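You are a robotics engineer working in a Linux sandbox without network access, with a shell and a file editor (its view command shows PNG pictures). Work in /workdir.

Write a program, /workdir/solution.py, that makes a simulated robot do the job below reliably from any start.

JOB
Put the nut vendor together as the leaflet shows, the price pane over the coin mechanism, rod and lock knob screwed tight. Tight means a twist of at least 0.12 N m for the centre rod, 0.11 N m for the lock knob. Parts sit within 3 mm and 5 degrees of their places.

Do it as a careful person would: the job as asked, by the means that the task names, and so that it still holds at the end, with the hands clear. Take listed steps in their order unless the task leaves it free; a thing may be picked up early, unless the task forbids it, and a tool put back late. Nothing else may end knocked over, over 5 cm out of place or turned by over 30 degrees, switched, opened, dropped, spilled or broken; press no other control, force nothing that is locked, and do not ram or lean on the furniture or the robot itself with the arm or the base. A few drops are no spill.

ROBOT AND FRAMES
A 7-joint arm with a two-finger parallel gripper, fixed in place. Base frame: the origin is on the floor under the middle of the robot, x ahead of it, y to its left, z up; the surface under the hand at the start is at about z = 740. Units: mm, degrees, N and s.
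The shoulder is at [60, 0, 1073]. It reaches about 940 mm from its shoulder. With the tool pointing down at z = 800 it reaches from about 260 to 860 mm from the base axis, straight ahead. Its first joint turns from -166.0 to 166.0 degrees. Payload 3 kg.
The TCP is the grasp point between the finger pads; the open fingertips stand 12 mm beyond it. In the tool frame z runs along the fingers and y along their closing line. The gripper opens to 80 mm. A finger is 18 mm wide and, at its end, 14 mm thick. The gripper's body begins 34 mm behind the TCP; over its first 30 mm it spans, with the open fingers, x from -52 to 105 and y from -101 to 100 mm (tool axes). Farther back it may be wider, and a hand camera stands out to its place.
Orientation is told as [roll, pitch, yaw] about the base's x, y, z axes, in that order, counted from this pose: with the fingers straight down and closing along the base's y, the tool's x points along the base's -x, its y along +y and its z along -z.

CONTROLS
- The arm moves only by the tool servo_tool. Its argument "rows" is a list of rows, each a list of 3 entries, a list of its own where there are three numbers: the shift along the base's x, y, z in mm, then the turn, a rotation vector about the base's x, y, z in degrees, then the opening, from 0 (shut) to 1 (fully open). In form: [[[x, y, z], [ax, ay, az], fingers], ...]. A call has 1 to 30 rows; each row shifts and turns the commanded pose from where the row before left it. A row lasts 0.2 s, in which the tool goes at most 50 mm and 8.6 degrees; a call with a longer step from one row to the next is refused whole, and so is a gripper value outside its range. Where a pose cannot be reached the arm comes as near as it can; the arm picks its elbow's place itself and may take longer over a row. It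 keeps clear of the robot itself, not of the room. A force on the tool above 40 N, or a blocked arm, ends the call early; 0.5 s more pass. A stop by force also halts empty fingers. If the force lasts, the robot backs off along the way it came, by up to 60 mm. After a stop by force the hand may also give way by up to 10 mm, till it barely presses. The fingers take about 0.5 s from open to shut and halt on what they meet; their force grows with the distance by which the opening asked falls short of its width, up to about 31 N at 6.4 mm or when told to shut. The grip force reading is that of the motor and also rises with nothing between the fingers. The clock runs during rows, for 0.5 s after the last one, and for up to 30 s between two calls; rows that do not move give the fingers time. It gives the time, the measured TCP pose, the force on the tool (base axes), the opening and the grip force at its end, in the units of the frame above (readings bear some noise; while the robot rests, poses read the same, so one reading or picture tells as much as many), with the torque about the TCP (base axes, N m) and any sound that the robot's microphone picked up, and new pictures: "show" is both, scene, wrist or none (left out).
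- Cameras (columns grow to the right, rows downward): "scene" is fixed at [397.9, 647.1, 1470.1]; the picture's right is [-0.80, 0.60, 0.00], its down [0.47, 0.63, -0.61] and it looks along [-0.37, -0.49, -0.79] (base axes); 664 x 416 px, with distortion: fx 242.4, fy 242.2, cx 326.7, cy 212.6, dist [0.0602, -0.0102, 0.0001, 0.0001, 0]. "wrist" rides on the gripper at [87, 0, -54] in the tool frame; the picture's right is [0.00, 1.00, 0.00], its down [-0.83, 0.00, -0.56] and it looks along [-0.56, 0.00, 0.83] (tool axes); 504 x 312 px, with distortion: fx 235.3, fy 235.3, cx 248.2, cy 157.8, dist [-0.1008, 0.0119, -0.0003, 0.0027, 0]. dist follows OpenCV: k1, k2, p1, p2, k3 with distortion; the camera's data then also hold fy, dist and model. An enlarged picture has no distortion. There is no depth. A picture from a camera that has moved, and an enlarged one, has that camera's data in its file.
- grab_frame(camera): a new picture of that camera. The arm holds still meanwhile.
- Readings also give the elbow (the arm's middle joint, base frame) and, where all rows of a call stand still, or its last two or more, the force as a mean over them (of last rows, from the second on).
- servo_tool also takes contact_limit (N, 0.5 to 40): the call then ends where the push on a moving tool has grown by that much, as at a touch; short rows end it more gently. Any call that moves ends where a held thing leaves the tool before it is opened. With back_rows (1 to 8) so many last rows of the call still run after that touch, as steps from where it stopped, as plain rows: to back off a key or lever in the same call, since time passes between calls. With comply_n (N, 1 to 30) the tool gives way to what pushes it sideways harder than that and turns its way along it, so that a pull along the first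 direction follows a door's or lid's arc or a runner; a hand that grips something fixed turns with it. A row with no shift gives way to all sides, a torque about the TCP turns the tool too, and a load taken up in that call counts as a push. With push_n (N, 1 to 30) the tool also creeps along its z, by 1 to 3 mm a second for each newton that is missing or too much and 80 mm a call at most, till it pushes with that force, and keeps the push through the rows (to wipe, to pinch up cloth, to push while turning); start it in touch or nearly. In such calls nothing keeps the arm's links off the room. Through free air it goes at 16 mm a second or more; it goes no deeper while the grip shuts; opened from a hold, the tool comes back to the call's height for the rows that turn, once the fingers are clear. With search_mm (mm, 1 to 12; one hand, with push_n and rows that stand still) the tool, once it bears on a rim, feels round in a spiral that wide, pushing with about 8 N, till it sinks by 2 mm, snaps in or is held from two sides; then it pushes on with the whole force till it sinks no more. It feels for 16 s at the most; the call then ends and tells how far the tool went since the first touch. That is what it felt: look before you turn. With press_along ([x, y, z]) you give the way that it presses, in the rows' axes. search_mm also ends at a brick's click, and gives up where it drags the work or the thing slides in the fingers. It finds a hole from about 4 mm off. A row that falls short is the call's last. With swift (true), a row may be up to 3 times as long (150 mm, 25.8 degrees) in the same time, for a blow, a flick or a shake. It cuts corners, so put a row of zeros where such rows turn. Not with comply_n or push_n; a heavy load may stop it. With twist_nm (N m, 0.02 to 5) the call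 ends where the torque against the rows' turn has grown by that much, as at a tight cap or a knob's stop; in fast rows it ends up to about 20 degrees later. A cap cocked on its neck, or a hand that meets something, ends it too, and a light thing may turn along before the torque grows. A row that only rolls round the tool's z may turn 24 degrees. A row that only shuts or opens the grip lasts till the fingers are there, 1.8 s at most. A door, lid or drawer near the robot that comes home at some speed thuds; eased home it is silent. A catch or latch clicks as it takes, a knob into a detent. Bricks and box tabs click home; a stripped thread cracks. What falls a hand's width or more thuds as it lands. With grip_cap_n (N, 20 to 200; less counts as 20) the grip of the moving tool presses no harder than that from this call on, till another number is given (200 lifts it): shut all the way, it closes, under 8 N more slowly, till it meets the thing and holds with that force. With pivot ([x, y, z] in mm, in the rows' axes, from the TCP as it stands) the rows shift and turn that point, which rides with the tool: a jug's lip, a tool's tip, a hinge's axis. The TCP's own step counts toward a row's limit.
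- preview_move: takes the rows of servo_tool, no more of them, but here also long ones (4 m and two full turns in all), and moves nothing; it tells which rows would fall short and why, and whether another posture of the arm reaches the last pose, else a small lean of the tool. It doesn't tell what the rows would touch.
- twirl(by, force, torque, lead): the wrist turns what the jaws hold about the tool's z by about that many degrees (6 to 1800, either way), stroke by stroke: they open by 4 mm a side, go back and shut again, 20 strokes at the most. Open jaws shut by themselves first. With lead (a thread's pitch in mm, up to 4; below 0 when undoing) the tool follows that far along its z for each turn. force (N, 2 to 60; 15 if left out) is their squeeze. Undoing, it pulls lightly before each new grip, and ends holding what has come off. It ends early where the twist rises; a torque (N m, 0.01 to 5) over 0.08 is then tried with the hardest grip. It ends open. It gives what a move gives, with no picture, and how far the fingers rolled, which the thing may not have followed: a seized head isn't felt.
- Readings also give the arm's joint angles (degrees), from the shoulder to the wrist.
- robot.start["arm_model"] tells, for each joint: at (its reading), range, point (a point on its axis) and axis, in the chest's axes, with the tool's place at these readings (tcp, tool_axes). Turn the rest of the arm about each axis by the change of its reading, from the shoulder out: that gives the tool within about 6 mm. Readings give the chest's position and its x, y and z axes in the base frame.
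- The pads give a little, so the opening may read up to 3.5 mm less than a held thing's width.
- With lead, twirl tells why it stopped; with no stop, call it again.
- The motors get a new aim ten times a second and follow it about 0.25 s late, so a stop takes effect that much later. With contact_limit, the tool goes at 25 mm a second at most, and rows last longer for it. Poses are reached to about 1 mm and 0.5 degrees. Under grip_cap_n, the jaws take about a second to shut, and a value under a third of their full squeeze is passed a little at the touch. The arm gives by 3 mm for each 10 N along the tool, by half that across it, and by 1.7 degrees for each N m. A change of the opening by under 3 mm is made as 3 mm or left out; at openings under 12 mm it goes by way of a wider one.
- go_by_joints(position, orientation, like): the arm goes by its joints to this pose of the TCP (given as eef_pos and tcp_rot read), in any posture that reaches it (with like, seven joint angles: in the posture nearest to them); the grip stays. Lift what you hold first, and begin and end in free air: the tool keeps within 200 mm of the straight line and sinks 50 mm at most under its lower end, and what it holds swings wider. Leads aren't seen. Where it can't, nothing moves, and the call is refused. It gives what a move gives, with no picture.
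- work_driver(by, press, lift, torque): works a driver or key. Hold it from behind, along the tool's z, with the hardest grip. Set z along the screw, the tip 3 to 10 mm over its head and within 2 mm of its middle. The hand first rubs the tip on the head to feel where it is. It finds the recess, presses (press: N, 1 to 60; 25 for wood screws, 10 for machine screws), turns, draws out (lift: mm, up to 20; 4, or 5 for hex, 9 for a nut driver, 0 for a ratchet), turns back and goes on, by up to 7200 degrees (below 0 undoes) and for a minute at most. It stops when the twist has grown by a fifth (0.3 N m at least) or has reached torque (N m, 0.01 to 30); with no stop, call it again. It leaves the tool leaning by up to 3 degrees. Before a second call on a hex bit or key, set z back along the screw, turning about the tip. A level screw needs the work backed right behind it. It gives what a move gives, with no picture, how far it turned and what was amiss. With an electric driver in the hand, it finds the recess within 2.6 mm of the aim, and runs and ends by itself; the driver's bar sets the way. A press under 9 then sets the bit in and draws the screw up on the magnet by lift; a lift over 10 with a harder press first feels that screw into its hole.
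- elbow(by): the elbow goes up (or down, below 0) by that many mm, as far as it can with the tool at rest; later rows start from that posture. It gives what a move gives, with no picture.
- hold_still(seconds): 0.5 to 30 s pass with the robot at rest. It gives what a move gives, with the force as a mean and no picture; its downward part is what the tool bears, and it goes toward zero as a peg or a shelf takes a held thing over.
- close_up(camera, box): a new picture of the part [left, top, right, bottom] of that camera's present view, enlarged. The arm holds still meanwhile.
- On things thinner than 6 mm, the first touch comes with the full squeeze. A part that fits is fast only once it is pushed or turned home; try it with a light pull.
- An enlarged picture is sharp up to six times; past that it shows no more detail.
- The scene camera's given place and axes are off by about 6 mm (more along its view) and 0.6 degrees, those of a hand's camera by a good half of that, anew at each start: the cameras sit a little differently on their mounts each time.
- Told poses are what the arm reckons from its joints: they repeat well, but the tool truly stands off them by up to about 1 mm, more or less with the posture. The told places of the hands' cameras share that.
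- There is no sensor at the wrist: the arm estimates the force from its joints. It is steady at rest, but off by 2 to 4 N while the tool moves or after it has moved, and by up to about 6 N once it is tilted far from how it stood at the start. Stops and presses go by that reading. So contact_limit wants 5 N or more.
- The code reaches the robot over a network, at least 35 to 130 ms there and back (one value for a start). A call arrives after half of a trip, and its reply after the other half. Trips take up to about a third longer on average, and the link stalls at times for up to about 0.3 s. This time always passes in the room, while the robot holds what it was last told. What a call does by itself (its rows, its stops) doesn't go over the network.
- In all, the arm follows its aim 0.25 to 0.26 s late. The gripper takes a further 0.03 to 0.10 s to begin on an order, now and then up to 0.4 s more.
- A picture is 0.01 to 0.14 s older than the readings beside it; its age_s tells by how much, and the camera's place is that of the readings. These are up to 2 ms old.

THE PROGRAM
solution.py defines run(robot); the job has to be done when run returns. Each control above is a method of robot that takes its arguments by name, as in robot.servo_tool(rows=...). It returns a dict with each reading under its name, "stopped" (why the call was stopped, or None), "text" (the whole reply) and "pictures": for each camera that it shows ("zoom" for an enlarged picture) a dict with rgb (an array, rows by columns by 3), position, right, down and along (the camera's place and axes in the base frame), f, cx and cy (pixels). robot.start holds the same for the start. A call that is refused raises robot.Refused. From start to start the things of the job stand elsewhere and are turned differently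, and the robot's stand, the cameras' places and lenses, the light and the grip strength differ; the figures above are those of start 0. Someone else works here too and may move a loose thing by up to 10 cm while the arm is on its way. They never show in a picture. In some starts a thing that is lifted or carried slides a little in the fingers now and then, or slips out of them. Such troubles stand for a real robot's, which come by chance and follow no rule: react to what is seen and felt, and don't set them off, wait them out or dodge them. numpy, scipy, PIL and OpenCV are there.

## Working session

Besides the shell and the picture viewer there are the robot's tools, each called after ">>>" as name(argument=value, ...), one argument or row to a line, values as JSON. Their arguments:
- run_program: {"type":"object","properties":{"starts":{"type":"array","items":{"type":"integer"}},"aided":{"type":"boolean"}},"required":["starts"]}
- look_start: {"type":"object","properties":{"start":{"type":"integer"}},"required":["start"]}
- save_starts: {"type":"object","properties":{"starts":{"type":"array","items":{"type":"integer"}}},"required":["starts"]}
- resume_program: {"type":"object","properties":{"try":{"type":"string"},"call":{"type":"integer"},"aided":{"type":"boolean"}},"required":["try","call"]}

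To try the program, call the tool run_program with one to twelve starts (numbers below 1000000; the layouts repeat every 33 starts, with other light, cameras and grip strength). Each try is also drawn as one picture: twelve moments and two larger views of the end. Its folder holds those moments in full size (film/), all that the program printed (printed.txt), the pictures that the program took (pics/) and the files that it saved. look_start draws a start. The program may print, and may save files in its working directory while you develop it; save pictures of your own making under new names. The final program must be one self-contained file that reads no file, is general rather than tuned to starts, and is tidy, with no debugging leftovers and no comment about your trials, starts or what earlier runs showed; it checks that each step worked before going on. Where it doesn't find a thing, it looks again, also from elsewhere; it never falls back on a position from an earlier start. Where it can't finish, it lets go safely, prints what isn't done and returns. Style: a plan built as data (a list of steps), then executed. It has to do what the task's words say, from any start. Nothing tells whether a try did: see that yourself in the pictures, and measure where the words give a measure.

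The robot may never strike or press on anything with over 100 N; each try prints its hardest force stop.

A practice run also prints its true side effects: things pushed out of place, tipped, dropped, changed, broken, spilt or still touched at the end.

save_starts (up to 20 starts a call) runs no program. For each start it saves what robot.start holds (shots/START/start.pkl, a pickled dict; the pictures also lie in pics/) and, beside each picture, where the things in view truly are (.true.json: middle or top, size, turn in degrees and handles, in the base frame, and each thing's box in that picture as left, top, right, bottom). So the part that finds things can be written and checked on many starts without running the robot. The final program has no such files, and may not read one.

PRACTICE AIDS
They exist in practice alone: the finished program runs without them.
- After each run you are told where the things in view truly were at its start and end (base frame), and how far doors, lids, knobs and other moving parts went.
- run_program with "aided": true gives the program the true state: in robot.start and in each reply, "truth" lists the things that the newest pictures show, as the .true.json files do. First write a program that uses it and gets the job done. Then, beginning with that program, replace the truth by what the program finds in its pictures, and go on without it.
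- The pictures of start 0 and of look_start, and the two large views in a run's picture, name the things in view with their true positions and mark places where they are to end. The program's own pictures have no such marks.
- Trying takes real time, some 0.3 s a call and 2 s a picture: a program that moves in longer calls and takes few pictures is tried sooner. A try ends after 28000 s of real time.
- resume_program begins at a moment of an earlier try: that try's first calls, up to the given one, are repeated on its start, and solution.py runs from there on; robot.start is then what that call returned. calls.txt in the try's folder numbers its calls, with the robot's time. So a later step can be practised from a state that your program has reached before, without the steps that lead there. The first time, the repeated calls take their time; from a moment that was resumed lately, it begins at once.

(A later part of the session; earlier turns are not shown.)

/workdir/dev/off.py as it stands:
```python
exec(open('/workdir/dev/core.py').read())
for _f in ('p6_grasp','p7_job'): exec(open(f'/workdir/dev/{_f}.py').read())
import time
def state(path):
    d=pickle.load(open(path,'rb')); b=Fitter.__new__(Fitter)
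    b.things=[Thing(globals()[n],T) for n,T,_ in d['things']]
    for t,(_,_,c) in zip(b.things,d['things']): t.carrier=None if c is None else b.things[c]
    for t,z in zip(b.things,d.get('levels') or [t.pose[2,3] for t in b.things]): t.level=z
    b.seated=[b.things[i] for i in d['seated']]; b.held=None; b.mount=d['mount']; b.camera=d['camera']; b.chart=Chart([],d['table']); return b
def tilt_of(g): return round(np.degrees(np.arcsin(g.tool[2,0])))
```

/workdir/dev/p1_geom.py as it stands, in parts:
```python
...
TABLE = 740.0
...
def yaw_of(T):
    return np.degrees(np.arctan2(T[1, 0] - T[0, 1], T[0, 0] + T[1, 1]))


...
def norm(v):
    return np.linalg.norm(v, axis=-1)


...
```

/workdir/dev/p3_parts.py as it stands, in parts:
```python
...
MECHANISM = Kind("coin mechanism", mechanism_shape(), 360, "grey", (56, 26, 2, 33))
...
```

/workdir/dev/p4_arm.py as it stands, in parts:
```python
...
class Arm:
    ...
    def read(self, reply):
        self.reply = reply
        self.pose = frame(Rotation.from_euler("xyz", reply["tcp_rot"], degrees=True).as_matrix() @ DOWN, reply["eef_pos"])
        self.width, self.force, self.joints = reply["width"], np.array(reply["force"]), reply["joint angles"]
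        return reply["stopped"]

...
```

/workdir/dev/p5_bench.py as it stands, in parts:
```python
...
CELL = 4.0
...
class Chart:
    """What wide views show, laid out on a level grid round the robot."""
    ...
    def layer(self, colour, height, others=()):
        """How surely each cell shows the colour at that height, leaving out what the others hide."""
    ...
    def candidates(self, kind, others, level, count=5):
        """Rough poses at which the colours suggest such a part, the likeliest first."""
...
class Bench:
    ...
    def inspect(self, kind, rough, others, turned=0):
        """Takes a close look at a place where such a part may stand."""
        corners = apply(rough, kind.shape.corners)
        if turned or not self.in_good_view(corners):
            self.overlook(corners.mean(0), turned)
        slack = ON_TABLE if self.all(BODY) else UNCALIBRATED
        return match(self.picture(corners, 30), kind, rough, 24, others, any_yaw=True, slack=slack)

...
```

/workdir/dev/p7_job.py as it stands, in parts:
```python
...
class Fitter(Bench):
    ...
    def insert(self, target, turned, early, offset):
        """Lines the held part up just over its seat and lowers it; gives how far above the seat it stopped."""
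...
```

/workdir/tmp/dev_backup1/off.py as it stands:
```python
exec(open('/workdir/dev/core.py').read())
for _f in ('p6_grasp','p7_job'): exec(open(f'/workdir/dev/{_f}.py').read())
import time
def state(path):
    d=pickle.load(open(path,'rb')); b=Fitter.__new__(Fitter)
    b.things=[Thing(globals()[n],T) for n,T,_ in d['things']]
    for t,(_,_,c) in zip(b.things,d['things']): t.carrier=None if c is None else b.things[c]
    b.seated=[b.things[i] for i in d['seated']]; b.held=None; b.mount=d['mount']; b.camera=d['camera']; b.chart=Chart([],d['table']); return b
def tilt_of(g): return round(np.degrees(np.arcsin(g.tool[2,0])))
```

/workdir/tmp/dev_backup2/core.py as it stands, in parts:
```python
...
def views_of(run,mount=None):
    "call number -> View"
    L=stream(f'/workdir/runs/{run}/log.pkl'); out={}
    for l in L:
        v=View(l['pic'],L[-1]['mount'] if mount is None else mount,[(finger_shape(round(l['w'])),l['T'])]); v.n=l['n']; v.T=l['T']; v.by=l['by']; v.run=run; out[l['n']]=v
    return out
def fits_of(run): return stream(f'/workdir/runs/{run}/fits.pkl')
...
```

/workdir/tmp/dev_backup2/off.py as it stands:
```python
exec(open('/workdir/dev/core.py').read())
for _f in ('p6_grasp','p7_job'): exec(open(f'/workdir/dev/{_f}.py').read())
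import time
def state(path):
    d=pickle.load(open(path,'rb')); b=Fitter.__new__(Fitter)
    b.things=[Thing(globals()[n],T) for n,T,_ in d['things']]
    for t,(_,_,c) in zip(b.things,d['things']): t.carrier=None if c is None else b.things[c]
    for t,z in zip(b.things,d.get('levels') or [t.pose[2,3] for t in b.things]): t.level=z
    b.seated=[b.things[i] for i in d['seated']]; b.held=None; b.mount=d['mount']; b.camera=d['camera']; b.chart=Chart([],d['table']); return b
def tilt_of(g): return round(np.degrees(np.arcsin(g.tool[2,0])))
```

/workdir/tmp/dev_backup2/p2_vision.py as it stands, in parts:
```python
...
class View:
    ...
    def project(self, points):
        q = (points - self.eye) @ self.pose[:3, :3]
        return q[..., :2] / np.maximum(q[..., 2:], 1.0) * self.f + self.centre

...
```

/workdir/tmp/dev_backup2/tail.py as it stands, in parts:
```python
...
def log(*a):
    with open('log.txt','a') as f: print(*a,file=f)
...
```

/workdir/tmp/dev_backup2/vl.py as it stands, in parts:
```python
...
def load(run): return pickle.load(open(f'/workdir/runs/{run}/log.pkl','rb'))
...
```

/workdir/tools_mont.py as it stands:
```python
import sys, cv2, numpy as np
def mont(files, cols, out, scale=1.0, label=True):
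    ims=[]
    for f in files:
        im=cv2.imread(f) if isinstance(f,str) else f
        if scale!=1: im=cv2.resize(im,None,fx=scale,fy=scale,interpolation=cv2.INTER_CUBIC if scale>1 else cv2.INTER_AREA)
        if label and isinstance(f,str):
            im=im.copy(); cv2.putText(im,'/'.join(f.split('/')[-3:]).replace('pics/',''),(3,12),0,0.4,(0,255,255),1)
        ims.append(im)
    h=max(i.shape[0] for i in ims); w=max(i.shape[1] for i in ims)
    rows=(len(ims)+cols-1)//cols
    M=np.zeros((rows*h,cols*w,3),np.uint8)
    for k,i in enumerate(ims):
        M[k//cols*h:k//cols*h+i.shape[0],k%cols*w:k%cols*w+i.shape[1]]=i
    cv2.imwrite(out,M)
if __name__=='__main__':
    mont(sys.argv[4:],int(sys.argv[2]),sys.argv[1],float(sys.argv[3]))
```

>>> run_program(
  starts=[2,4,12,5],
  aided=true,
)

```text
start 2: the program ran to its end; ended at 1519 s after 1079 calls; force stops 0; side effects: none; picture: runs/035_start2/film.png
truly, at the start (base frame, mm): coin drawer middle [844.0, 381.0, 775.0], turned -62.0 degrees; coin mechanism middle [641.0, -45.0, 762.0], turned -2.0 degrees; hopper deck middle [501.0, 476.0, 761.0], turned -144.0 degrees; portion wheel middle [326.0, 302.0, 752.0], turned 50.0 degrees; portion sleeve middle [348.0, 465.0, 750.0], turned -132.0 degrees; portion sleeve middle [163.0, 446.0, 750.0], turned -113.0 degrees; portion sleeve middle [150.0, 560.0, 750.0], turned -8.0 degrees; chute cover middle [264.0, 409.0, 750.0], turned 56.0 degrees; corner post middle [791.0, 0.0, 800.0], turned -26.0 degrees; corner post middle [841.0, -24.0, 800.0], turned -26.0 degrees; corner post middle [812.0, 45.0, 800.0], turned -26.0 degrees; corner post middle [863.0, 21.0, 800.0], turned -26.0 degrees; clear pane middle [734.0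, 184.0, 791.0], turned -43.0 degrees; clear pane middle [710.0, 157.0, 791.0], turned -43.0 degrees; clear pane middle [685.0, 131.0, 791.0], turned -43.0 degrees; price pane middle [660.0, 105.0, 791.0], turned -43.0 degrees
truly, at the end (base frame, mm): coin mechanism middle [521.0, 253.0, 802.0], turned -45.0 degrees; hopper deck middle [566.0, 297.0, 840.0], turned -45.0 degrees; portion wheel middle [566.0, 297.0, 841.0], turned 74.0 degrees; portion sleeve middle [573.0, 272.0, 841.0], turned -122.0 degrees; portion sleeve middle [585.0, 316.0, 841.0], turned -163.0 degrees; portion sleeve middle [541.0, 304.0, 841.0], turned -78.0 degrees; chute cover middle [552.0, 284.0, 863.0], turned -45.0 degrees; corner post middle [643.0, 297.0, 884.0], turned 45.0 degrees; corner post middle [566.0, 220.0, 884.0], turned 45.0 degrees; corner post middle [566.0, 374.0, 884.0], turned 45.0 degrees; corner post middle [489.0, 297.0, 884.0], turned -135.0 degrees; clear pane middle [732.0, 181.0, 791.0], turned -43.0 degrees; clear pane middle [708.0, 155.0, 791.0], turned -43.0 degrees; clear pane middle [683.0, 129.0, 791.0], turned -43.0 degrees; price pane middle [600.0, 153.0, 805.0], turned -43.0 degrees; vendor lid middle [322.0, 610.0, 751.0], turned -158.0 degrees
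TROUBLE the price pane does not go in
TROUBLE the price pane does not go in
TROUBLE the price pane does not go in
TROUBLE the price pane does not go in
TROUBLE the price pane does not go in
GAVE UP at step 8 the price pane does not go in

start 4: the program ran to its end; ended at 269 s after 139 calls; force stops 0; side effects: none; picture: runs/035_start4/film.png
truly, at the start (base frame, mm): coin drawer middle [642.0, -119.0, 775.0], turned -106.0 degrees; coin mechanism middle [895.0, 72.0, 762.0], turned -44.0 degrees; hopper deck middle [508.0, 328.0, 761.0], turned -43.0 degrees; portion wheel middle [386.0, 104.0, 752.0], turned -92.0 degrees; portion sleeve middle [125.0, 379.0, 750.0], turned 18.0 degrees; portion sleeve middle [324.0, 286.0, 750.0], turned -130.0 degrees; portion sleeve middle [451.0, 235.0, 750.0], turned 23.0 degrees; chute cover middle [237.0, 410.0, 750.0], turned 44.0 degrees; corner post middle [820.0, -65.0, 800.0], turned -24.0 degrees; corner post middle [871.0, -88.0, 800.0], turned -24.0 degrees; corner post middle [841.0, -19.0, 800.0], turned -24.0 degrees; corner post middle [892.0, -42.0, 800.0], turned -24.0 degrees; clear pane middle [743.0, 107.0, 791.0], turned -48.0 degrees; clear pane middle [716.0, 83.0, 791.0], turned -48.0 degrees; clear pane middle [689.0, 59.0, 791.0], turned -48.0 degrees; price pane middle [662.0, 35.0, 791.0], turned -48.0 degrees
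truly, at the end (base frame, mm): coin drawer middle [642.0, -119.0, 775.0], turned -106.0 degrees; coin mechanism middle [895.0, 72.0, 762.0], turned -44.0 degrees; hopper deck middle [508.0, 328.0, 761.0], turned -43.0 degrees; portion wheel middle [386.0, 104.0, 752.0], turned -92.0 degrees; portion sleeve middle [125.0, 379.0, 750.0], turned 18.0 degrees; portion sleeve middle [324.0, 286.0, 750.0], turned -130.0 degrees; portion sleeve middle [451.0, 235.0, 750.0], turned 23.0 degrees; chute cover middle [237.0, 410.0, 750.0], turned 44.0 degrees; corner post middle [820.0, -65.0, 800.0], turned -24.0 degrees; corner post middle [871.0, -88.0, 800.0], turned -24.0 degrees; corner post middle [841.0, -19.0, 800.0], turned -24.0 degrees; corner post middle [892.0, -42.0, 800.0], turned -24.0 degrees; clear pane middle [743.0, 107.0, 791.0], turned -48.0 degrees; clear pane middle [716.0, 83.0, 791.0], turned -48.0 degrees; clear pane middle [689.0, 59.0, 791.0], turned -48.0 degrees; price pane middle [662.0, 35.0, 791.0], turned -48.0 degrees
TROUBLE not found: coin mechanism
GAVE UP at step None not found: coin mechanism

start 12: the program ran to its end; ended at 1211 s after 538 calls; force stops 0; side effects: none; picture: runs/035_start12/film.png
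truly, at the start (base frame, mm): coin drawer middle [394.0, -662.0, 775.0], turned 170.0 degrees; coin mechanism middle [56.0, -827.0, 762.0], turned -161.0 degrees; hopper deck middle [516.0, -373.0, 761.0], turned 96.0 degrees; portion wheel middle [259.0, -148.0, 752.0], turned 164.0 degrees; portion sleeve middle [156.0, -257.0, 750.0], turned -119.0 degrees; portion sleeve middle [425.0, 19.0, 750.0], turned 2.0 degrees; portion sleeve middle [366.0, -19.0, 750.0], turned -57.0 degrees; chute cover middle [450.0, -117.0, 750.0], turned -57.0 degrees; corner post middle [55.0, -617.0, 800.0], turned -133.0 degrees; corner post middle [17.0, -658.0, 800.0], turned -133.0 degrees; corner post middle [92.0, -651.0, 800.0], turned -133.0 degrees; corner post middle [53.0, -692.0, 800.0], turned -133.0 degrees; clear pane middle [205.0, -560.0, 791.0], turned -129.0 degrees; clear pane middle [177.0, -537.0, 791.0], turned -129.0 degrees; clear pane middle [149.0, -514.0, 791.0], turned -129.0 degrees; price pane middle [121.0, -492.0, 791.0], turned -129.0 degrees
truly, at the end (base frame, mm): coin mechanism middle [217.0, -344.0, 802.0], turned -135.0 degrees; hopper deck middle [262.0, -389.0, 839.0], turned -135.0 degrees; portion wheel middle [262.0, -389.0, 841.0], turned 105.0 degrees; portion sleeve middle [269.0, -364.0, 840.0], turned -100.0 degrees; chute cover middle [249.0, -375.0, 863.0], turned -136.0 degrees; corner post middle [262.0, -466.0, 884.0], turned -45.0 degrees; corner post middle [185.0, -389.0, 884.0], turned -45.0 degrees; corner post middle [340.0, -389.0, 884.0], turned -135.0 degrees; corner post middle [262.0, -312.0, 884.0], turned -45.0 degrees; clear pane middle [223.0, -427.0, 891.0], turned 135.0 degrees; clear pane middle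 [301.0, -428.0, 891.0], turned 45.0 degrees; price pane middle [223.0, -350.0, 891.0], turned 45.0 degrees; vendor lid middle [262.0, -389.0, 943.0], turned 135.0 degrees; lock knob middle [262.0, -389.0, 964.0], turned -105.0 degrees; vendor body middle [256.0, -384.0, 804.0], turned -135.0 degrees
TROUBLE the fingers met something on the way to the lid
END after call 535 real 2140

start 5: the program ran to its end; ended at 1191 s after 543 calls; force stops 0; side effects: none; picture: runs/035_start5/film.png
truly, at the start (base frame, mm): coin drawer middle [738.0, -199.0, 775.0], turned 87.0 degrees; coin mechanism middle [348.0, -289.0, 762.0], turned 126.0 degrees; hopper deck middle [498.0, 288.0, 761.0], turned -155.0 degrees; portion wheel middle [328.0, -58.0, 752.0], turned 31.0 degrees; portion sleeve middle [445.0, 487.0, 750.0], turned -147.0 degrees; portion sleeve middle [435.0, 579.0, 750.0], turned 82.0 degrees; portion sleeve middle [296.0, 627.0, 750.0], turned -165.0 degrees; chute cover middle [348.0, 412.0, 750.0], turned 25.0 degrees; corner post middle [505.0, -225.0, 800.0], turned -93.0 degrees; corner post middle [502.0, -281.0, 800.0], turned -93.0 degrees; corner post middle [555.0, -228.0, 800.0], turned -93.0 degrees; corner post middle [552.0, -284.0, 800.0], turned -93.0 degrees; clear pane middle [593.0, -70.0, 791.0], turned -95.0 degrees; clear pane middle [557.0, -67.0, 791.0], turned -95.0 degrees; clear pane middle [521.0, -64.0, 791.0], turned -95.0 degrees; price pane middle [486.0, -61.0, 791.0], turned -95.0 degrees
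truly, at the end (base frame, mm): coin mechanism middle [397.0, 110.0, 802.0], turned -90.0 degrees; hopper deck middle [461.0, 110.0, 839.0], turned -90.0 degrees; portion wheel middle [461.0, 110.0, 841.0], turned 30.0 degrees; portion sleeve middle [487.0, 110.0, 840.0], turned -160.0 degrees; portion sleeve middle [448.0, 88.0, 840.0], turned 63.0 degrees; chute cover middle [441.0, 111.0, 863.0], turned -91.0 degrees; corner post middle [515.0, 56.0, 884.0], turned -90.0 degrees; corner post middle [406.0, 165.0, 884.0], turned -90.0 degrees; corner post middle [406.0, 56.0, 884.0], turned -90.0 degrees; clear pane middle [461.0, 56.0, 891.0], turned 180.0 degrees; price pane middle [405.0, 111.0, 891.0], turned -90.0 degrees; vendor lid middle [461.0, 110.0, 943.0], turned 180.0 degrees; centre rod middle [460.0, 110.0, 911.0], turned -53.0 degrees; lock knob middle [460.0, 110.0, 964.0], turned -131.0 degrees; vendor body middle [453.0, 110.0, 804.0], turned -90.0 degrees
TROUBLE the arm was stopped on its way (stopped in row 13: the held thing left
TROUBLE the arm was stopped on its way (stopped in row 12: the held thing left
END after call 540 real 2171
```

```bash
cd /workdir; echo S5; grep -n -B6 -A14 TROUBLE runs/035_start5/log.txt | cut -c1-150 | head -70; echo S12;  grep -B5 -A6 TROUBLE runs/035_start12/log.txt | cut -c1-150; grep -h "twirl\|JAM" runs/035_start{5,12}/log.txt | cut -c1-80
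```

```text
S5
147-STEP 5 chute cover after call 205 clock 348 real 365
148-    207 recheck COVER 0.92/414 at [340.2 430.2 740. ] 25.0 d [ 0.15  0.3  -0.02] [-0.   0.   0.3]
149-  #207 approach cost 2.1 at(0, -28, 17) tilt 0 tw 61>-16 st 425 early 0
150-    210 take COVER 0.72/232 at [341.1 430.3 740.5] 25.2 d [-0.32 -0.4   0.48] [ 0.1 -0.1  0.4]
151-  #211 take width 3.2 F[-1.3 -0.7  0.5]
152-   #212 stop: stopped in row 13: the held thing left the tool; the commanded pose is
153:TROUBLE the arm was stopped on its way (stopped in row 13: the held thing left the tool; the commanded pose is now the measured one)
154-  #216 unwind [ 39. -18.   1. 125.   0.  74. -45.]
155-    218 recheck DECK 0.89/554 at [459.  109.4 818.2] -89.9 d [0.35 0.03 0.1 ] [ 0.   0.  -0.1]
156-    220 recheck COVER 0.09/290 at [414.1 314.  740. ] -22.9 d [-4.54 -6.58 -0.01] [-0.  -0.  -5.1]
157-    223 inspect COVER 0.81/369 at [388.  360.7 739.8] 1.1 d [16.87  6.6  -0.21] [  0.   -0.  -48.9]
158-  #223 seek SEEK chute cover [388. 341. 750.]
159-    225 recheck COVER 0.76/311 at [388.9 361.  740.2] 0.5 d [0.87 0.29 0.22] [-0.  -0.  -0.6]
160-  #225 approach cost 10.0 at(0, -28, 17) tilt 40 tw 45>-16 st 507 early 0
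161-    228 take COVER 0.78/166 at [389.1 361.2 740.6] 0.8 d [-0.18  0.36 -0.08] [ 0.  -0.4  0.2]
162-  #229 take width 3.4 F[ 0.3 -1.6  0.5]
163-    231 inhand COVER 0.78/174 at [458.3 109.1 888.1] -89.2 d [-0.61 -0.47 -0.14] [0.  0.7 0.5]
164-    232 recheck DECK 0.89/285 at [458.9 109.4 818.2] -90.0 d [-0.11  0.    0.12] [-0.   0.1 -0. ]
165-    234 inhand COVER 0.77/187 at [458.6 109.1 880.7] -90.2 d [ 0.18 -0.47  0.53] [ 0.2 -0.2 -0.1]
166-    235 recheck DECK 0.91/283 at [459.  109.4 818.2] -90.0 d [0.12 0.06 0.11] [-0.   0.1 -0. ]
167-  #241 land [-0.22 -0.22 -0.27 -0.17 -0.01  0.22]
--
343-STEP 10 lid after call 443 clock 873 real 1309
344-    445 recheck LID 0.89/389 at [569.7 540.4 740.1] 168.0 d [0.48 0.31 0.13] [-0.1  0.   0. ]
345-  #445 approach cost 0.9 at(0, 0, 23) tilt 0 tw 31>-15 st 663 early 0
346-    448 take LID 0.87/357 at [570.3 540.3 739.9] 168.0 d [ 0.47 -0.    0.18] [-0.  -0.1 -0.1]
347-  #449 take width 39.7 F[ 0.5 -2.7 -2.4]
348-   #450 stop: stopped in row 12: the held thing left the tool; the commanded pose is
349:TROUBLE the arm was stopped on its way (stopped in row 12: the held thing left the tool; the commanded pose is now the measured one)
350-    454 recheck DECK 0.81/373 at [460.6 109.6 818.1] -90.0 d [ 0.78 -0.46 -0.01] [0.  0.  0.1]
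351-    456 recheck LID 0.10/383 at [589.2 438.  739.9] 149.9 d [ 6.3  -3.66 -0.08] [-0.   0.  -2.7]
352-    459 inspect LID 1.00/438 at [579.3 488.3 740. ] 69.7 d [-0.7   0.35 -0.01] [-0.  -0.  -0.3]
353-  #459 seek SEEK lid [579. 488. 751.]
354-    461 recheck LID 0.91/388 at [579.7 489.  740.4] 159.7 d [0.38 0.62 0.43] [-0.1 -0.1 -0. ]
355-  #461 approach cost 1.1 at(0, 0, 23) tilt 0 tw -64>-15 st 634 early 0
356-    464 take LID 0.90/361 at [579.3 488.5 740.4] 159.7 d [-0.35 -0.37 -0.06] [-0.4  0.1 -0.1]
357-  #465 take width 39.7 F[-0.6 -1.5 -2.6]
358-    467 inhand LID 0.84/360 at [497.4 109.1 985.4] 180.0 d [ 0.07 -0.14 -0.23] [-0.  -0.1 -0. ]
359-    468 recheck DECK 0.78/144 at [460.8 109.5 818.2] -89.9 d [ 0.2  -0.07  0.11] [-0.  -0.   0.1]
360-    470 inhand LID 0.86/359 at [460.6 109.9 978.6] -180.0 d [-0.04 -0.1   0.3 ] [ 0.2 -0.  -0.1]
361-    471 recheck DECK 0.73/186 at [459.9 109.7 818.1] -89.8 d [-0.95  0.19 -0.02] [-0.  -0.1  0.1]
362-  #473 land [ 0.19  0.08 -0.36 -0.09 -0.09 -0.2 ]
363-   #474 stop: stopped in row 16: the force on the tool changed by as much as was ask
S12
  #469 sits True
STEP 10 lid after call 469 clock 930 real 1432
    471 recheck LID 0.91/391 at [ 592.6 -174.9  739.7] 43.6 d [ 0.32  0.36 -0.27] [ 0.  -0.  -0.1]
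  #471 approach cost 0.9 at(0, 0, 23) tilt 0 tw -28>17 st 484 early 0
   #472 stop: stopped in row 8: the force on the tool changed by as much as was aske
TROUBLE the fingers met something on the way to the lid
    476 recheck DECK 0.81/389 at [ 262.2 -387.8  818.2] -135.4 d [ 0.12 -0.18  0.15] [ 0.  0. -0.]
    478 recheck LID 0.91/391 at [ 592.2 -174.8  740.3] 43.6 d [-0.47  0.09  0.32] [ 0.1 -0.1  0. ]
  #478 approach cost 1.1 at(0, 0, 23) tilt 0 tw 62>17 st 483 early 0
    481 take LID 0.81/351 at [ 592.1 -174.8  740.2] 43.7 d [-0.36  0.51 -0.24] [ 0.5  0.4 -0. ]
  #482 take width 39.6 F[ 0.6  0.  -2.5]
    484 inhand LID 0.85/359 at [ 287.4 -413.4  985.9] -45.4 d [-0.24  0.28 -0.21] [-0.2 -0.1 -0.1]
  #267 twirl False rolled 1080.0 at [459.8 109.9 937.9]
  #268 twirl False rolled 920.0 at [459.8 109.7 935.1]
  #269 twirl True rolled 135.0 at [460.2 109.9 934.4]
  #270 twirl True rolled 1.0 at [460.4 109.9 934.4]
  #498 insert JAM left 4.1 off(0, 0) F[-1.5 -0.6  0.5]
  #513 insert JAM left 4.6 off(0, 0) F[-2.5 -2.2  4.6]
  #530 twirl False rolled 1080.0 at [459.8 109.9 971.8]
  #531 twirl False rolled 960.0 at [459.7 109.8 970. ]
  #532 twirl True rolled 149.0 at [460.3 109.6 969.9]
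  #533 twirl True rolled 1.0 at [460.3 109.4 970. ]
  #281 twirl False rolled 1080.0 at [ 261.7 -388.8  938.4]
  #282 twirl False rolled 910.0 at [ 261.4 -388.8  936.4]
  #283 twirl True rolled 135.0 at [ 261.7 -388.7  936. ]
  #284 twirl True rolled 0.0 at [ 261.7 -388.9  936. ]
  #525 twirl False rolled 1080.0 at [ 262.  -388.6  971.7]
  #526 twirl False rolled 920.0 at [ 262.  -388.4  968.2]
  #527 twirl True rolled 129.0 at [ 262.  -388.9  968.1]
  #528 twirl True rolled 1.0 at [ 262.  -388.9  968.1]
```

```bash
cd /workdir && echo S2; sed -n '/STEP 8/,$p' runs/035_start2/log.txt | cut -c1-130 | head -48; echo S4; grep MECH runs/035_start4/log.txt | cut -c1-110; cat sheet.sh
```

```text
S2
STEP 8 price pane after call 366 clock 729 real 1113
    368 recheck PANE_RACK 0.85/798 at [696.6 142.7 740.8] -43.0 d [0.39 0.05 0.83] [ 0.  -0.1  0.1]
  #368 approach cost 4.1 at(0, 0, 89) tilt 0 tw -53>106 st 521 early 0
  #371 take width 2.2 F[ 1.1  1.3 -0.8]
    end 374 5.5
    end 375 6.7
    375 inhand PANE 0.31/72 at [501.5 236.7 968.9] 134.9 d [-1.09  3.27  9.9 ] [ 0.8  0.8 -0. ]
    376 recheck DECK 0.87/509 at [566.4 296.7 818.3] -44.9 d [ 0.03 -0.41  0.21] [ 0.   0.  -0.1]
    378 recheck DECK 0.94/459 at [566.7 297.2 818.2] -44.9 d [0.31 0.47 0.13] [0. 0. 0.]
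    379 mouth POST 0.67/239 at [489.3 296.7 829.2] -133.8 d [-0.26 -0.28  0.02] [-0.   0.1  1.1]
    380 mouth POST 0.87/190 at [566.8 220.1 829.3] 45.5 d [-0.1   0.18  0.13] [ 0.1 -0.   0.3]
  #380 mouth [ 0.   -0.11] 0.02
  #386 land [-0.29  0.1   0.11 -0.26  0.02 -0.06]
   #387 stop: stopped in row 5: the force on the tool changed by as much as was aske
   #388 stop: stopped in row 3: the force on the tool changed by as much as was aske
  #388 insert JAM left 95.8 off(0, 0) F[-0.6  1.   1.3]
    end 391 -0.2
    end 392 6.8
    392 inhand PANE 0.10/72 at [505.2 228.4 958.2] 134.7 d [ 3.47 -5.23 -1.05] [-2.2 -2.1  0. ]
    393 recheck DECK 0.90/500 at [566.9 296.7 818.4] -44.8 d [ 0.15 -0.54  0.27] [ 0.1 -0.   0.1]
    395 recheck DECK 0.92/417 at [566.5 296.8 818.3] -44.8 d [-0.38  0.16  0.21] [0.  0.  0.1]
    396 mouth POST 0.70/242 at [489.2 296.4 829.2] -133.7 d [-0.08 -0.08 -0.01] [-0.1  0.2  1. ]
    397 mouth POST 0.80/201 at [567.  220.  828.9] 45.4 d [ 0.19  0.4  -0.21] [ 0.1 -0.1  0.1]
  #397 mouth [0.05 0.21] -0.15
  #403 land [ 0.06 -0.21  0.29  0.06  0.34  0.1 ]
   #404 stop: stopped in row 4: the force on the tool changed by as much as was aske
   #405 stop: stopped in row 3: the force on the tool changed by as much as was aske
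  #405 insert JAM left 95.7 off(0, 0) F[-1.1  0.2  3.9]
    end 408 2.1
    end 409 -0.3
    409 inhand PANE 0.28/76 at [497.8 237.3 949.9] 135.3 d [-4.45  4.08 -8.18] [ 2.3  2.3 -0. ]
    410 recheck DECK 0.89/500 at [566.6 296.8 818.3] -44.8 d [ 0.06 -0.03  0.22] [ 0.1  0.  -0. ]
    412 recheck DECK 0.95/434 at [566.5 296.9 818.5] -44.8 d [-0.03  0.14  0.36] [0. 0. 0.]
    413 mouth POST 0.70/249 at [489.2 296.3 829.4] -133.7 d [-0.12 -0.27 -0.02] [-0.   0.3  1.1]
    414 mouth POST 0.87/184 at [566.8 219.7 829.3] 45.2 d [-0.04  0.03 -0.03] [-0.1  0.1 -0. ]
  #414 mouth [0.21 0.14] 0.05
  #420 land [-0.09  0.39 -0.35  0.27 -0.16 -0.03]
   #421 stop: stopped in row 8: the force on the tool changed by as much as was aske
   #422 stop: stopped in row 3: the force on the tool changed by as much as was aske
  #422 insert JAM left 85.7 off(0.8, 0) F[-0.5  2.7  1.8]
    end 425 8.5
    end 426 7.6
    426 inhand PANE 0.24/74 at [499.8 235.3 969.7] 135.3 d [-2.71  2.26 11.32] [ 0.8  0.8 -0. ]
    427 recheck DECK 0.89/510 at [566.4 296.8 818.4] -44.8 d [-0.08 -0.12  0.32] [ 0.1 -0.  -0. ]
    429 recheck DECK 0.94/478 at [566.5 296.6 818.4] -44.8 d [ 0.05 -0.19  0.27] [0.  0.1 0. ]
    430 mouth POST 0.73/243 at [489.1 296.1 829.4] -133.8 d [-0.16 -0.15  0.09] [-0.1  0.2  1. ]
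    431 mouth POST 0.84/183 at [566.9 219.7 829.1] 45.2 d [ 0.05  0.28 -0.11] [ 0.1 -0.1 -0. ]
  #431 mouth [-0.09  0.07] -0.12
S4
    64 inspect MECHANISM 0.00/0 at [705.5 785.3 740. ] 130.0 d [0. 0. 0.] [0. 0. 0.]
    66 inspect MECHANISM 0.00/0 at [1021.3  469.5  740. ] 140.0 d [0. 0. 0.] [0. 0. 0.]
    68 inspect MECHANISM 0.24/486 at [536.3 688.1 740. ] -134.1 d [ 7.03 13.64 -0.01] [  -0.     0.  -174.1]
    70 inspect MECHANISM 0.18/430 at [1154.6  313.8  740. ] -44.5 d [-10.66 -19.69   0.  ] [ -0.   -0.  175.5]
    72 inspect MECHANISM 0.22/431 at [1121.6  348.9  740. ] -45.8 d [ -7.72 -16.64  -0.01] [  0.   -0.  174.2]
    96 inspect MECHANISM 0.00/0 at [533.  670.3 740. ] 30.0 d [0. 0. 0.] [0. 0. 0.]
    98 inspect MECHANISM 0.21/417 at [1035.3  424.2  740. ] -45.2 d [-18.18 -13.11  -0.  ] [  -0.    -0.  -175
    100 inspect MECHANISM 0.00/0 at [577.  698.3 740. ] 30.0 d [0. 0. 0.] [0. 0. 0.]
    102 inspect MECHANISM 0.00/0 at [625.  730.3 740. ] 30.0 d [0. 0. 0.] [0. 0. 0.]
    104 inspect MECHANISM 0.00/0 at [613.5 877.3 740. ] 130.0 d [0. 0. 0.] [0. 0. 0.]
    128 inspect MECHANISM 0.25/425 at [ 924.3 -403.1  740. ] -165.3 d [  6.98 -25.54  -0.01] [ -0.   -0.  154.
    130 inspect MECHANISM 0.19/422 at [583.2 883.2 740. ] -45.0 d [-14.04 -10.32   0.01] [ -0.  -0. 175.]
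    132 inspect MECHANISM 0.00/0 at [1017.3  465.5  740. ] 140.0 d [0. 0. 0.] [0. 0. 0.]
    134 inspect MECHANISM 0.25/501 at [536.5 670.4 740. ] -163.5 d [7.5  0.17 0.01] [ -0.    0.  166.5]
    136 inspect MECHANISM 0.28/418 at [501.1 973.5 740. ] -52.4 d [-24.46   8.19  -0.  ] [  0.   -0.  177.6]
#!/bin/bash
# sheet.sh run from to [cols] [scale]: overlays of calls from..to
python3 - "$@" <<'P'
import sys,glob,os; sys.path.insert(0,'/workdir')
from tools_mont import *
run,a,b=sys.argv[1],int(sys.argv[2]),int(sys.argv[3])
f=[x for x in sorted(glob.glob(f'/workdir/runs/{run}/dbg/*.jpg')) if a<=int(os.path.basename(x)[:4])<=b]
mont(f,int(sys.argv[4]) if len(sys.argv)>4 else 3,'/workdir/tmp/m.png',float(sys.argv[5]) if len(sys.argv)>5 else 1,False)
P
```

```bash
cd /workdir && python3 - <<'EOF'
import sys; sys.path.insert(0,'.')
from tools_mont import *
mont([f'runs/035_start2/dbg/{n:04d}_end.jpg' for n in (374,375,391,392,408,409)],2,'tmp/m.png',1.1,False)
EOF
```

```text
(no output)
```

View /workdir/tmp/m.png

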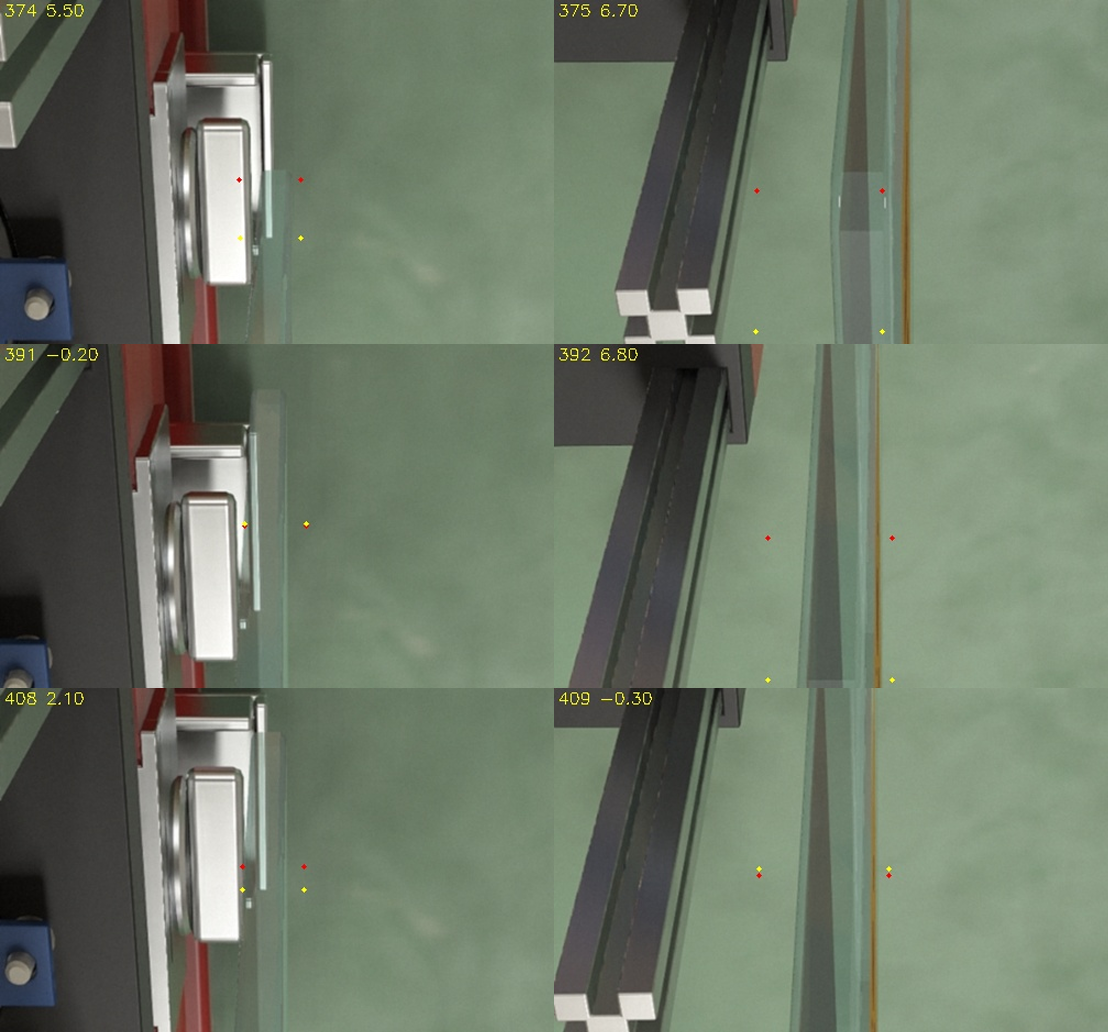

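```bash
cd /workdir && sed -n '/#473 land/,$p' runs/035_start5/log.txt | grep -v "stop:" | cut -c1-120 | head -42; grep "^47[12] " runs/035_start12/arm.txt | cut -c1-330; cat > tmp/a.py <<'EOF'
exec(open('/workdir/dev/off.py').read())
import inspect
print(inspect.getsource) if 0 else None
V=views_of('035_start4'); F=fits_of('035_start4')
L=[]
with open('runs/035_start4/log.pkl','rb') as f:
    try:
        while 1: L.append(pickle.load(f))
    except EOFError: pass
ns=[d['n'] for d in L if d['by']=='draw_chart']; print(ns)
first=[n for n in ns if n<40]; vs=[V[n] for n in first]
for v in vs: v.pose=v.told@L[-1]['mount']
c=Chart(vs); f=[x for x in F if x['name']=='MECHANISM'][0]
others=[(globals()[n].shape,T) for n,T in f['others']]
print([(n,T[:2,3].round(),round(yaw_of(T))) for n,T in f['others'] if n=='LEAFLET'])
lay=c.layer('grey',33,others); lay0=c.layer('grey',33)
im=np.dstack([lay0,lay,c.table*0.3])*255
for T in c.candidates(MECHANISM,others,TABLE,9):
    print(T[:2,3].round(),end=' '); cv2.circle(im,tuple(((T[:2,3]-c.ORIGIN)/CELL).astype(int).tolist()),6,(0,0,255),1)
cv2.circle(im,tuple(((np.array([895,72])-c.ORIGIN)/CELL).astype(int).tolist()),12,(0,255,255),1)
best=max(vs,key=lambda v:-norm(v.project(np.array([895,72,760.]))-v.size/2))
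im=cv2.resize(im[120:,100:],None,fx=1.5,fy=1.5).astype(np.uint8); pic=cv2.copyMakeBorder(np.ascontiguousarray(best.rgb[:,:,::-1]),0,im.shape[0]-best.rgb.shape[0],0,0,0)
cv2.imwrite('tmp/m.png',np.hstack([im,pic]))
EOF
python3 tmp/a.py
```

```text
  #473 land [ 0.19  0.08 -0.36 -0.09 -0.09 -0.2 ]
  #474 insert left 0.7 off(0, 0) F[ 0.  -0.8 -1.6]
    478 sits LID 0.89/383 at [460.3 110.1 932.1] -179.8 d [0.5  0.35 0.25] [ 0.1 -0.   0. ]
    478 sits LID 0.88/383 at [460.2 110.1 932.2] -179.8 d [ 0.5   0.34 -2.73] [ 0.1 -0.   0. ]
    478 sits LID 0.63/382 at [459.9 109.5 934.8] 179.9 d [ 0.13 -0.21 -3.05] [-1.9 -0.4 -0.3]
    478 sits LID 0.40/382 at [458.6 109.9 942.1] 179.9 d [-1.18  0.13  0.23] [-1.2 -0.2 -0.3]
  #478 sits True
STEP 11 lock knob after call 478 clock 936 real 1375
    480 recheck KNOB 0.99/99 at [ 459.2 -398.5  740.3] 39.9 d [-0.45 -0.13  0.27] [ 0. -0. -0.]
  #480 approach cost 1.9 at(0, 0, 15) tilt 0 tw -5>-0 st 489 early 0
    483 take KNOB 1.00/99 at [ 458.7 -398.6  740.5] 39.7 d [-0.75 -0.27  0.64] [ 0.1 -0.2 -0. ]
  #484 take width 26.4 F[-0.6 -1.5 -0.3]
    486 inhand KNOB 0.95/99 at [457.9 110.2 988. ] 104.9 d [-0.62  0.46  0.26] [-0.1  0.  -0. ]
    487 recheck LID 0.92/365 at [460.4 109.9 931.6] -179.8 d [ 0.64  0.14 -0.32] [-0. -0. -0.]
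    489 inhand KNOB 0.97/99 at [460.3 109.7 978.7] 105.4 d [-0.08 -0.29 -0.31] [-0.1  0.  -0. ]
    490 recheck LID 0.93/358 at [460.2 110.2 932. ] -179.8 d [-0.21  0.29  0.06] [-0. -0.  0.]
  #496 land [ 0.03 -0.64  0.09  0.15  0.04  0.37]
  #498 insert JAM left 4.1 off(0, 0) F[-1.5 -0.6  0.5]
    501 inhand KNOB 0.93/99 at [459.1 109.9 987.3] 105.2 d [-1.11 -0.71  0.35] [-1.1  3.6  0. ]
    502 recheck LID 0.89/364 at [460.5 110.  932. ] -179.8 d [ 0.33 -0.2   0.1 ] [-0.  -0.1 -0. ]
    504 inhand KNOB 0.98/99 at [459.6 109.7 979.5] 105.5 d [-0.54  0.36  0.17] [-0.1  0.1  0. ]
    505 recheck LID 0.87/361 at [460.4 110.2 932. ] -179.8 d [-0.11  0.26  0.1 ] [-0. -0.  0.]
  #511 land [ 0.23  0.7   0.04 -0.04  0.02  0.17]
  #513 insert JAM left 4.6 off(0, 0) F[-2.5 -2.2  4.6]
    516 inhand KNOB 0.96/99 at [460.4 109.9 986.8] 105.1 d [ 0.14 -0.18 -0.09] [-0.   0.2  0. ]
    517 recheck LID 0.91/371 at [460.4 110.1 932. ] -179.8 d [ 0.02 -0.14  0.11] [-0. -0. -0.]
    519 inhand KNOB 0.97/99 at [460.5 110.  979.5] 105.6 d [0.   0.16 0.15] [ 0. -0. -0.]
    520 recheck LID 0.91/360 at [460.5 110.1 932.1] -179.8 d [0.08 0.04 0.18] [-0. -0. -0.]
  #522 land [ 0.   -0.2  -0.23 -0.06 -0.04  0.15]
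  #523 insert left 0.1 off(0.8, 0) F[-0.8 -1.8  0.8]
    527 sits KNOB 0.98/99 at [459.8 109.5 960.1] 105.2 d [-0.65 -0.61 -0.24] [-0.  -0.1 -0. ]
    527 sits KNOB 0.13/99 at [460.5 110.  963.6] 105.2 d [ 0.02 -0.07  0.25] [-0.2 -0.4 -0. ]
    527 sits KNOB 0.17/99 at [460.4 109.8 966.1] 105.2 d [-0.1  -0.3  -0.33] [-0.7  0.2 -0. ]
    527 sits KNOB 0.20/99 at [460.  110.3 970.6] 105.2 d [-0.51  0.17  0.2 ] [0.2 0.3 0. ]
  #527 sits True
  #530 twirl False rolled 1080.0 at [459.8 109.9 971.8]
  #531 twirl False rolled 960.0 at [459.7 109.8 970. ]
  #532 twirl True rolled 149.0 at [460.3 109.6 969.9]
  #533 twirl True rolled 1.0 at [460.3 109.4 970. ]
    540 sits KNOB 0.99/99 at [459.5 109.7 954.3] 105.2 d [-0.96 -0.39  0.7 ] [-0.  -0.2 -0. ]
    540 sits KNOB 0.15/99 at [460.3 110.2 955.8] 105.2 d [-0.23  0.13 -0.78] [0.5 0.5 0. ]
    540 sits KNOB 0.11/99 at [460.8 110.  958.9] 105.2 d [ 0.29 -0.14 -0.66] [-1.  0. -0.]
472 938.3 g/take servo_tool 8 at[592.7, -175.0, 762.6] rot[0.0, -0.2, -46.8] q[-39, 36, 18, 122, -26, 26, 46] F[0.6, -0.3, 0.9] M[0.06, 0.11, -0.02] w53.0 joints allow a turn about the tool's z of: [130.0, -280.0] | stopped in row 8: the force on the tool changed by as much as was asked; the commanded pose now lies on the row's 
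[2, 6, 10, 14, 18, 22, 24, 26, 28, 30, 76, 78, 80, 82, 84, 88, 90, 92, 94, 106, 108, 110, 112, 116, 118, 122, 124, 126]
[('LEAFLET', array([620., 442.]), -57)]
[706. 785.] [1022.  465.] [529. 674.] [669. 822.] [892.  66.] [1165.  330.] [618. 877.] [557. 938.] [569. 702.] 
```

View /workdir/tmp/m.png

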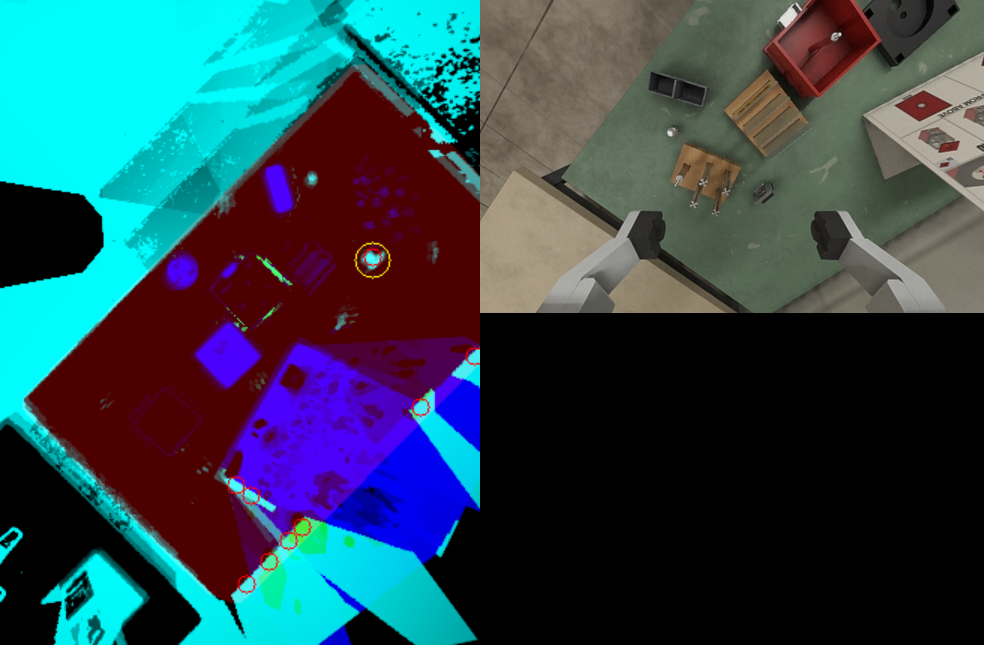

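```bash
cd /workdir && awk '$1>=491 && $1<=498 || $1>=506 && $1<=513' runs/035_start5/arm.txt | cut -d' ' -f1,3,5-18 | cut -c1-120; cat runs/03[05]*/log.txt | grep " land " | python3 -c "
import sys,re,numpy as np
E=np.array([[float(x) for x in re.search(r'\[(.*)\]',l).group(1).split()] for l in sys.stdin]); e=np.hypot(E[:,0],E[:,1]); print(len(e),np.percentile(e,[50,70,80,90,95,100]))"; grep -c "/land" runs/03[05]*/arm.txt
```

```text
491 insert/move 2 at[461.2, 110.3, 985.0] rot[-0.2, -0.2, 15.4] q[11, -16, 4, 150, 1, 46, -1]
492 g/land 3 at[461.6, 111.5, 985.5] rot[0.2, 0.1, 15.4] q[11, -16, 4, 149, 2, 46, -1]
493 g/land 3 at[460.6, 110.8, 985.5] rot[-0.2, -0.1, 14.9] q[11, -16, 4, 150, 1, 46, 0]
494 g/land 3 at[461.4, 110.3, 986.1] rot[-0.2, -0.1, 15.4] q[11, -16, 4, 150, 1, 46, -1]
495 g/land 3 at[460.8, 110.6, 985.4] rot[0.2, 0.1, 15.4] q[11, -16, 4, 150, 2, 46, -1]
496 g/land 3 at[461.0, 111.5, 985.5] rot[-0.2, -0.1, 14.9] q[11, -16, 4, 150, 1, 46, 0]
497 g/insert 7 at[461.5, 111.4, 980.3] rot[-0.2, -0.1, 14.9] q[11, -15, 4, 150, 1, 45, 0]
498 insert/move 3 at[461.5, 111.2, 979.2] rot[-0.3, -0.1, 15.2] q[11, -15, 4, 150, 1, 45, -1]
506 insert/move 2 at[461.6, 111.0, 985.2] rot[0.2, -4.2, 15.6] q[12, -17, 4, 152, 2, 41, -2]
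507 g/land 3 at[462.0, 111.7, 985.3] rot[0.2, -4.1, 15.1] q[11, -17, 4, 152, 2, 41, -1]
508 g/land 3 at[462.1, 109.8, 984.8] rot[0.2, -4.1, 15.1] q[11, -17, 4, 152, 2, 41, -1]
509 g/land 3 at[462.0, 111.6, 985.2] rot[0.2, -4.1, 15.1] q[11, -17, 4, 152, 2, 41, -1]
510 g/land 3 at[462.5, 111.1, 985.7] rot[-0.1, -3.7, 15.6] q[11, -17, 4, 152, 2, 41, -2]
511 g/land 3 at[461.7, 110.2, 985.2] rot[0.2, -4.1, 15.1] q[11, -17, 4, 152, 2, 41, -1]
512 g/insert 7 at[461.5, 110.3, 979.3] rot[0.2, -4.1, 15.1] q[11, -17, 4, 153, 2, 40, -1]
513 insert/move 3 at[461.6, 110.3, 979.3] rot[0.2, -4.2, 15.1] q[11, -17, 4, 153, 2, 40, -1]
144 [0.21943105 0.29749925 0.47196302 0.63305898 0.76359986 1.28413395]
runs/030_start0/arm.txt:59
runs/030_start1/arm.txt:66
runs/030_start2/arm.txt:10
runs/030_start4/arm.txt:0
runs/035_start12/arm.txt:61
runs/035_start2/arm.txt:208
runs/035_start4/arm.txt:0
runs/035_start5/arm.txt:40
```

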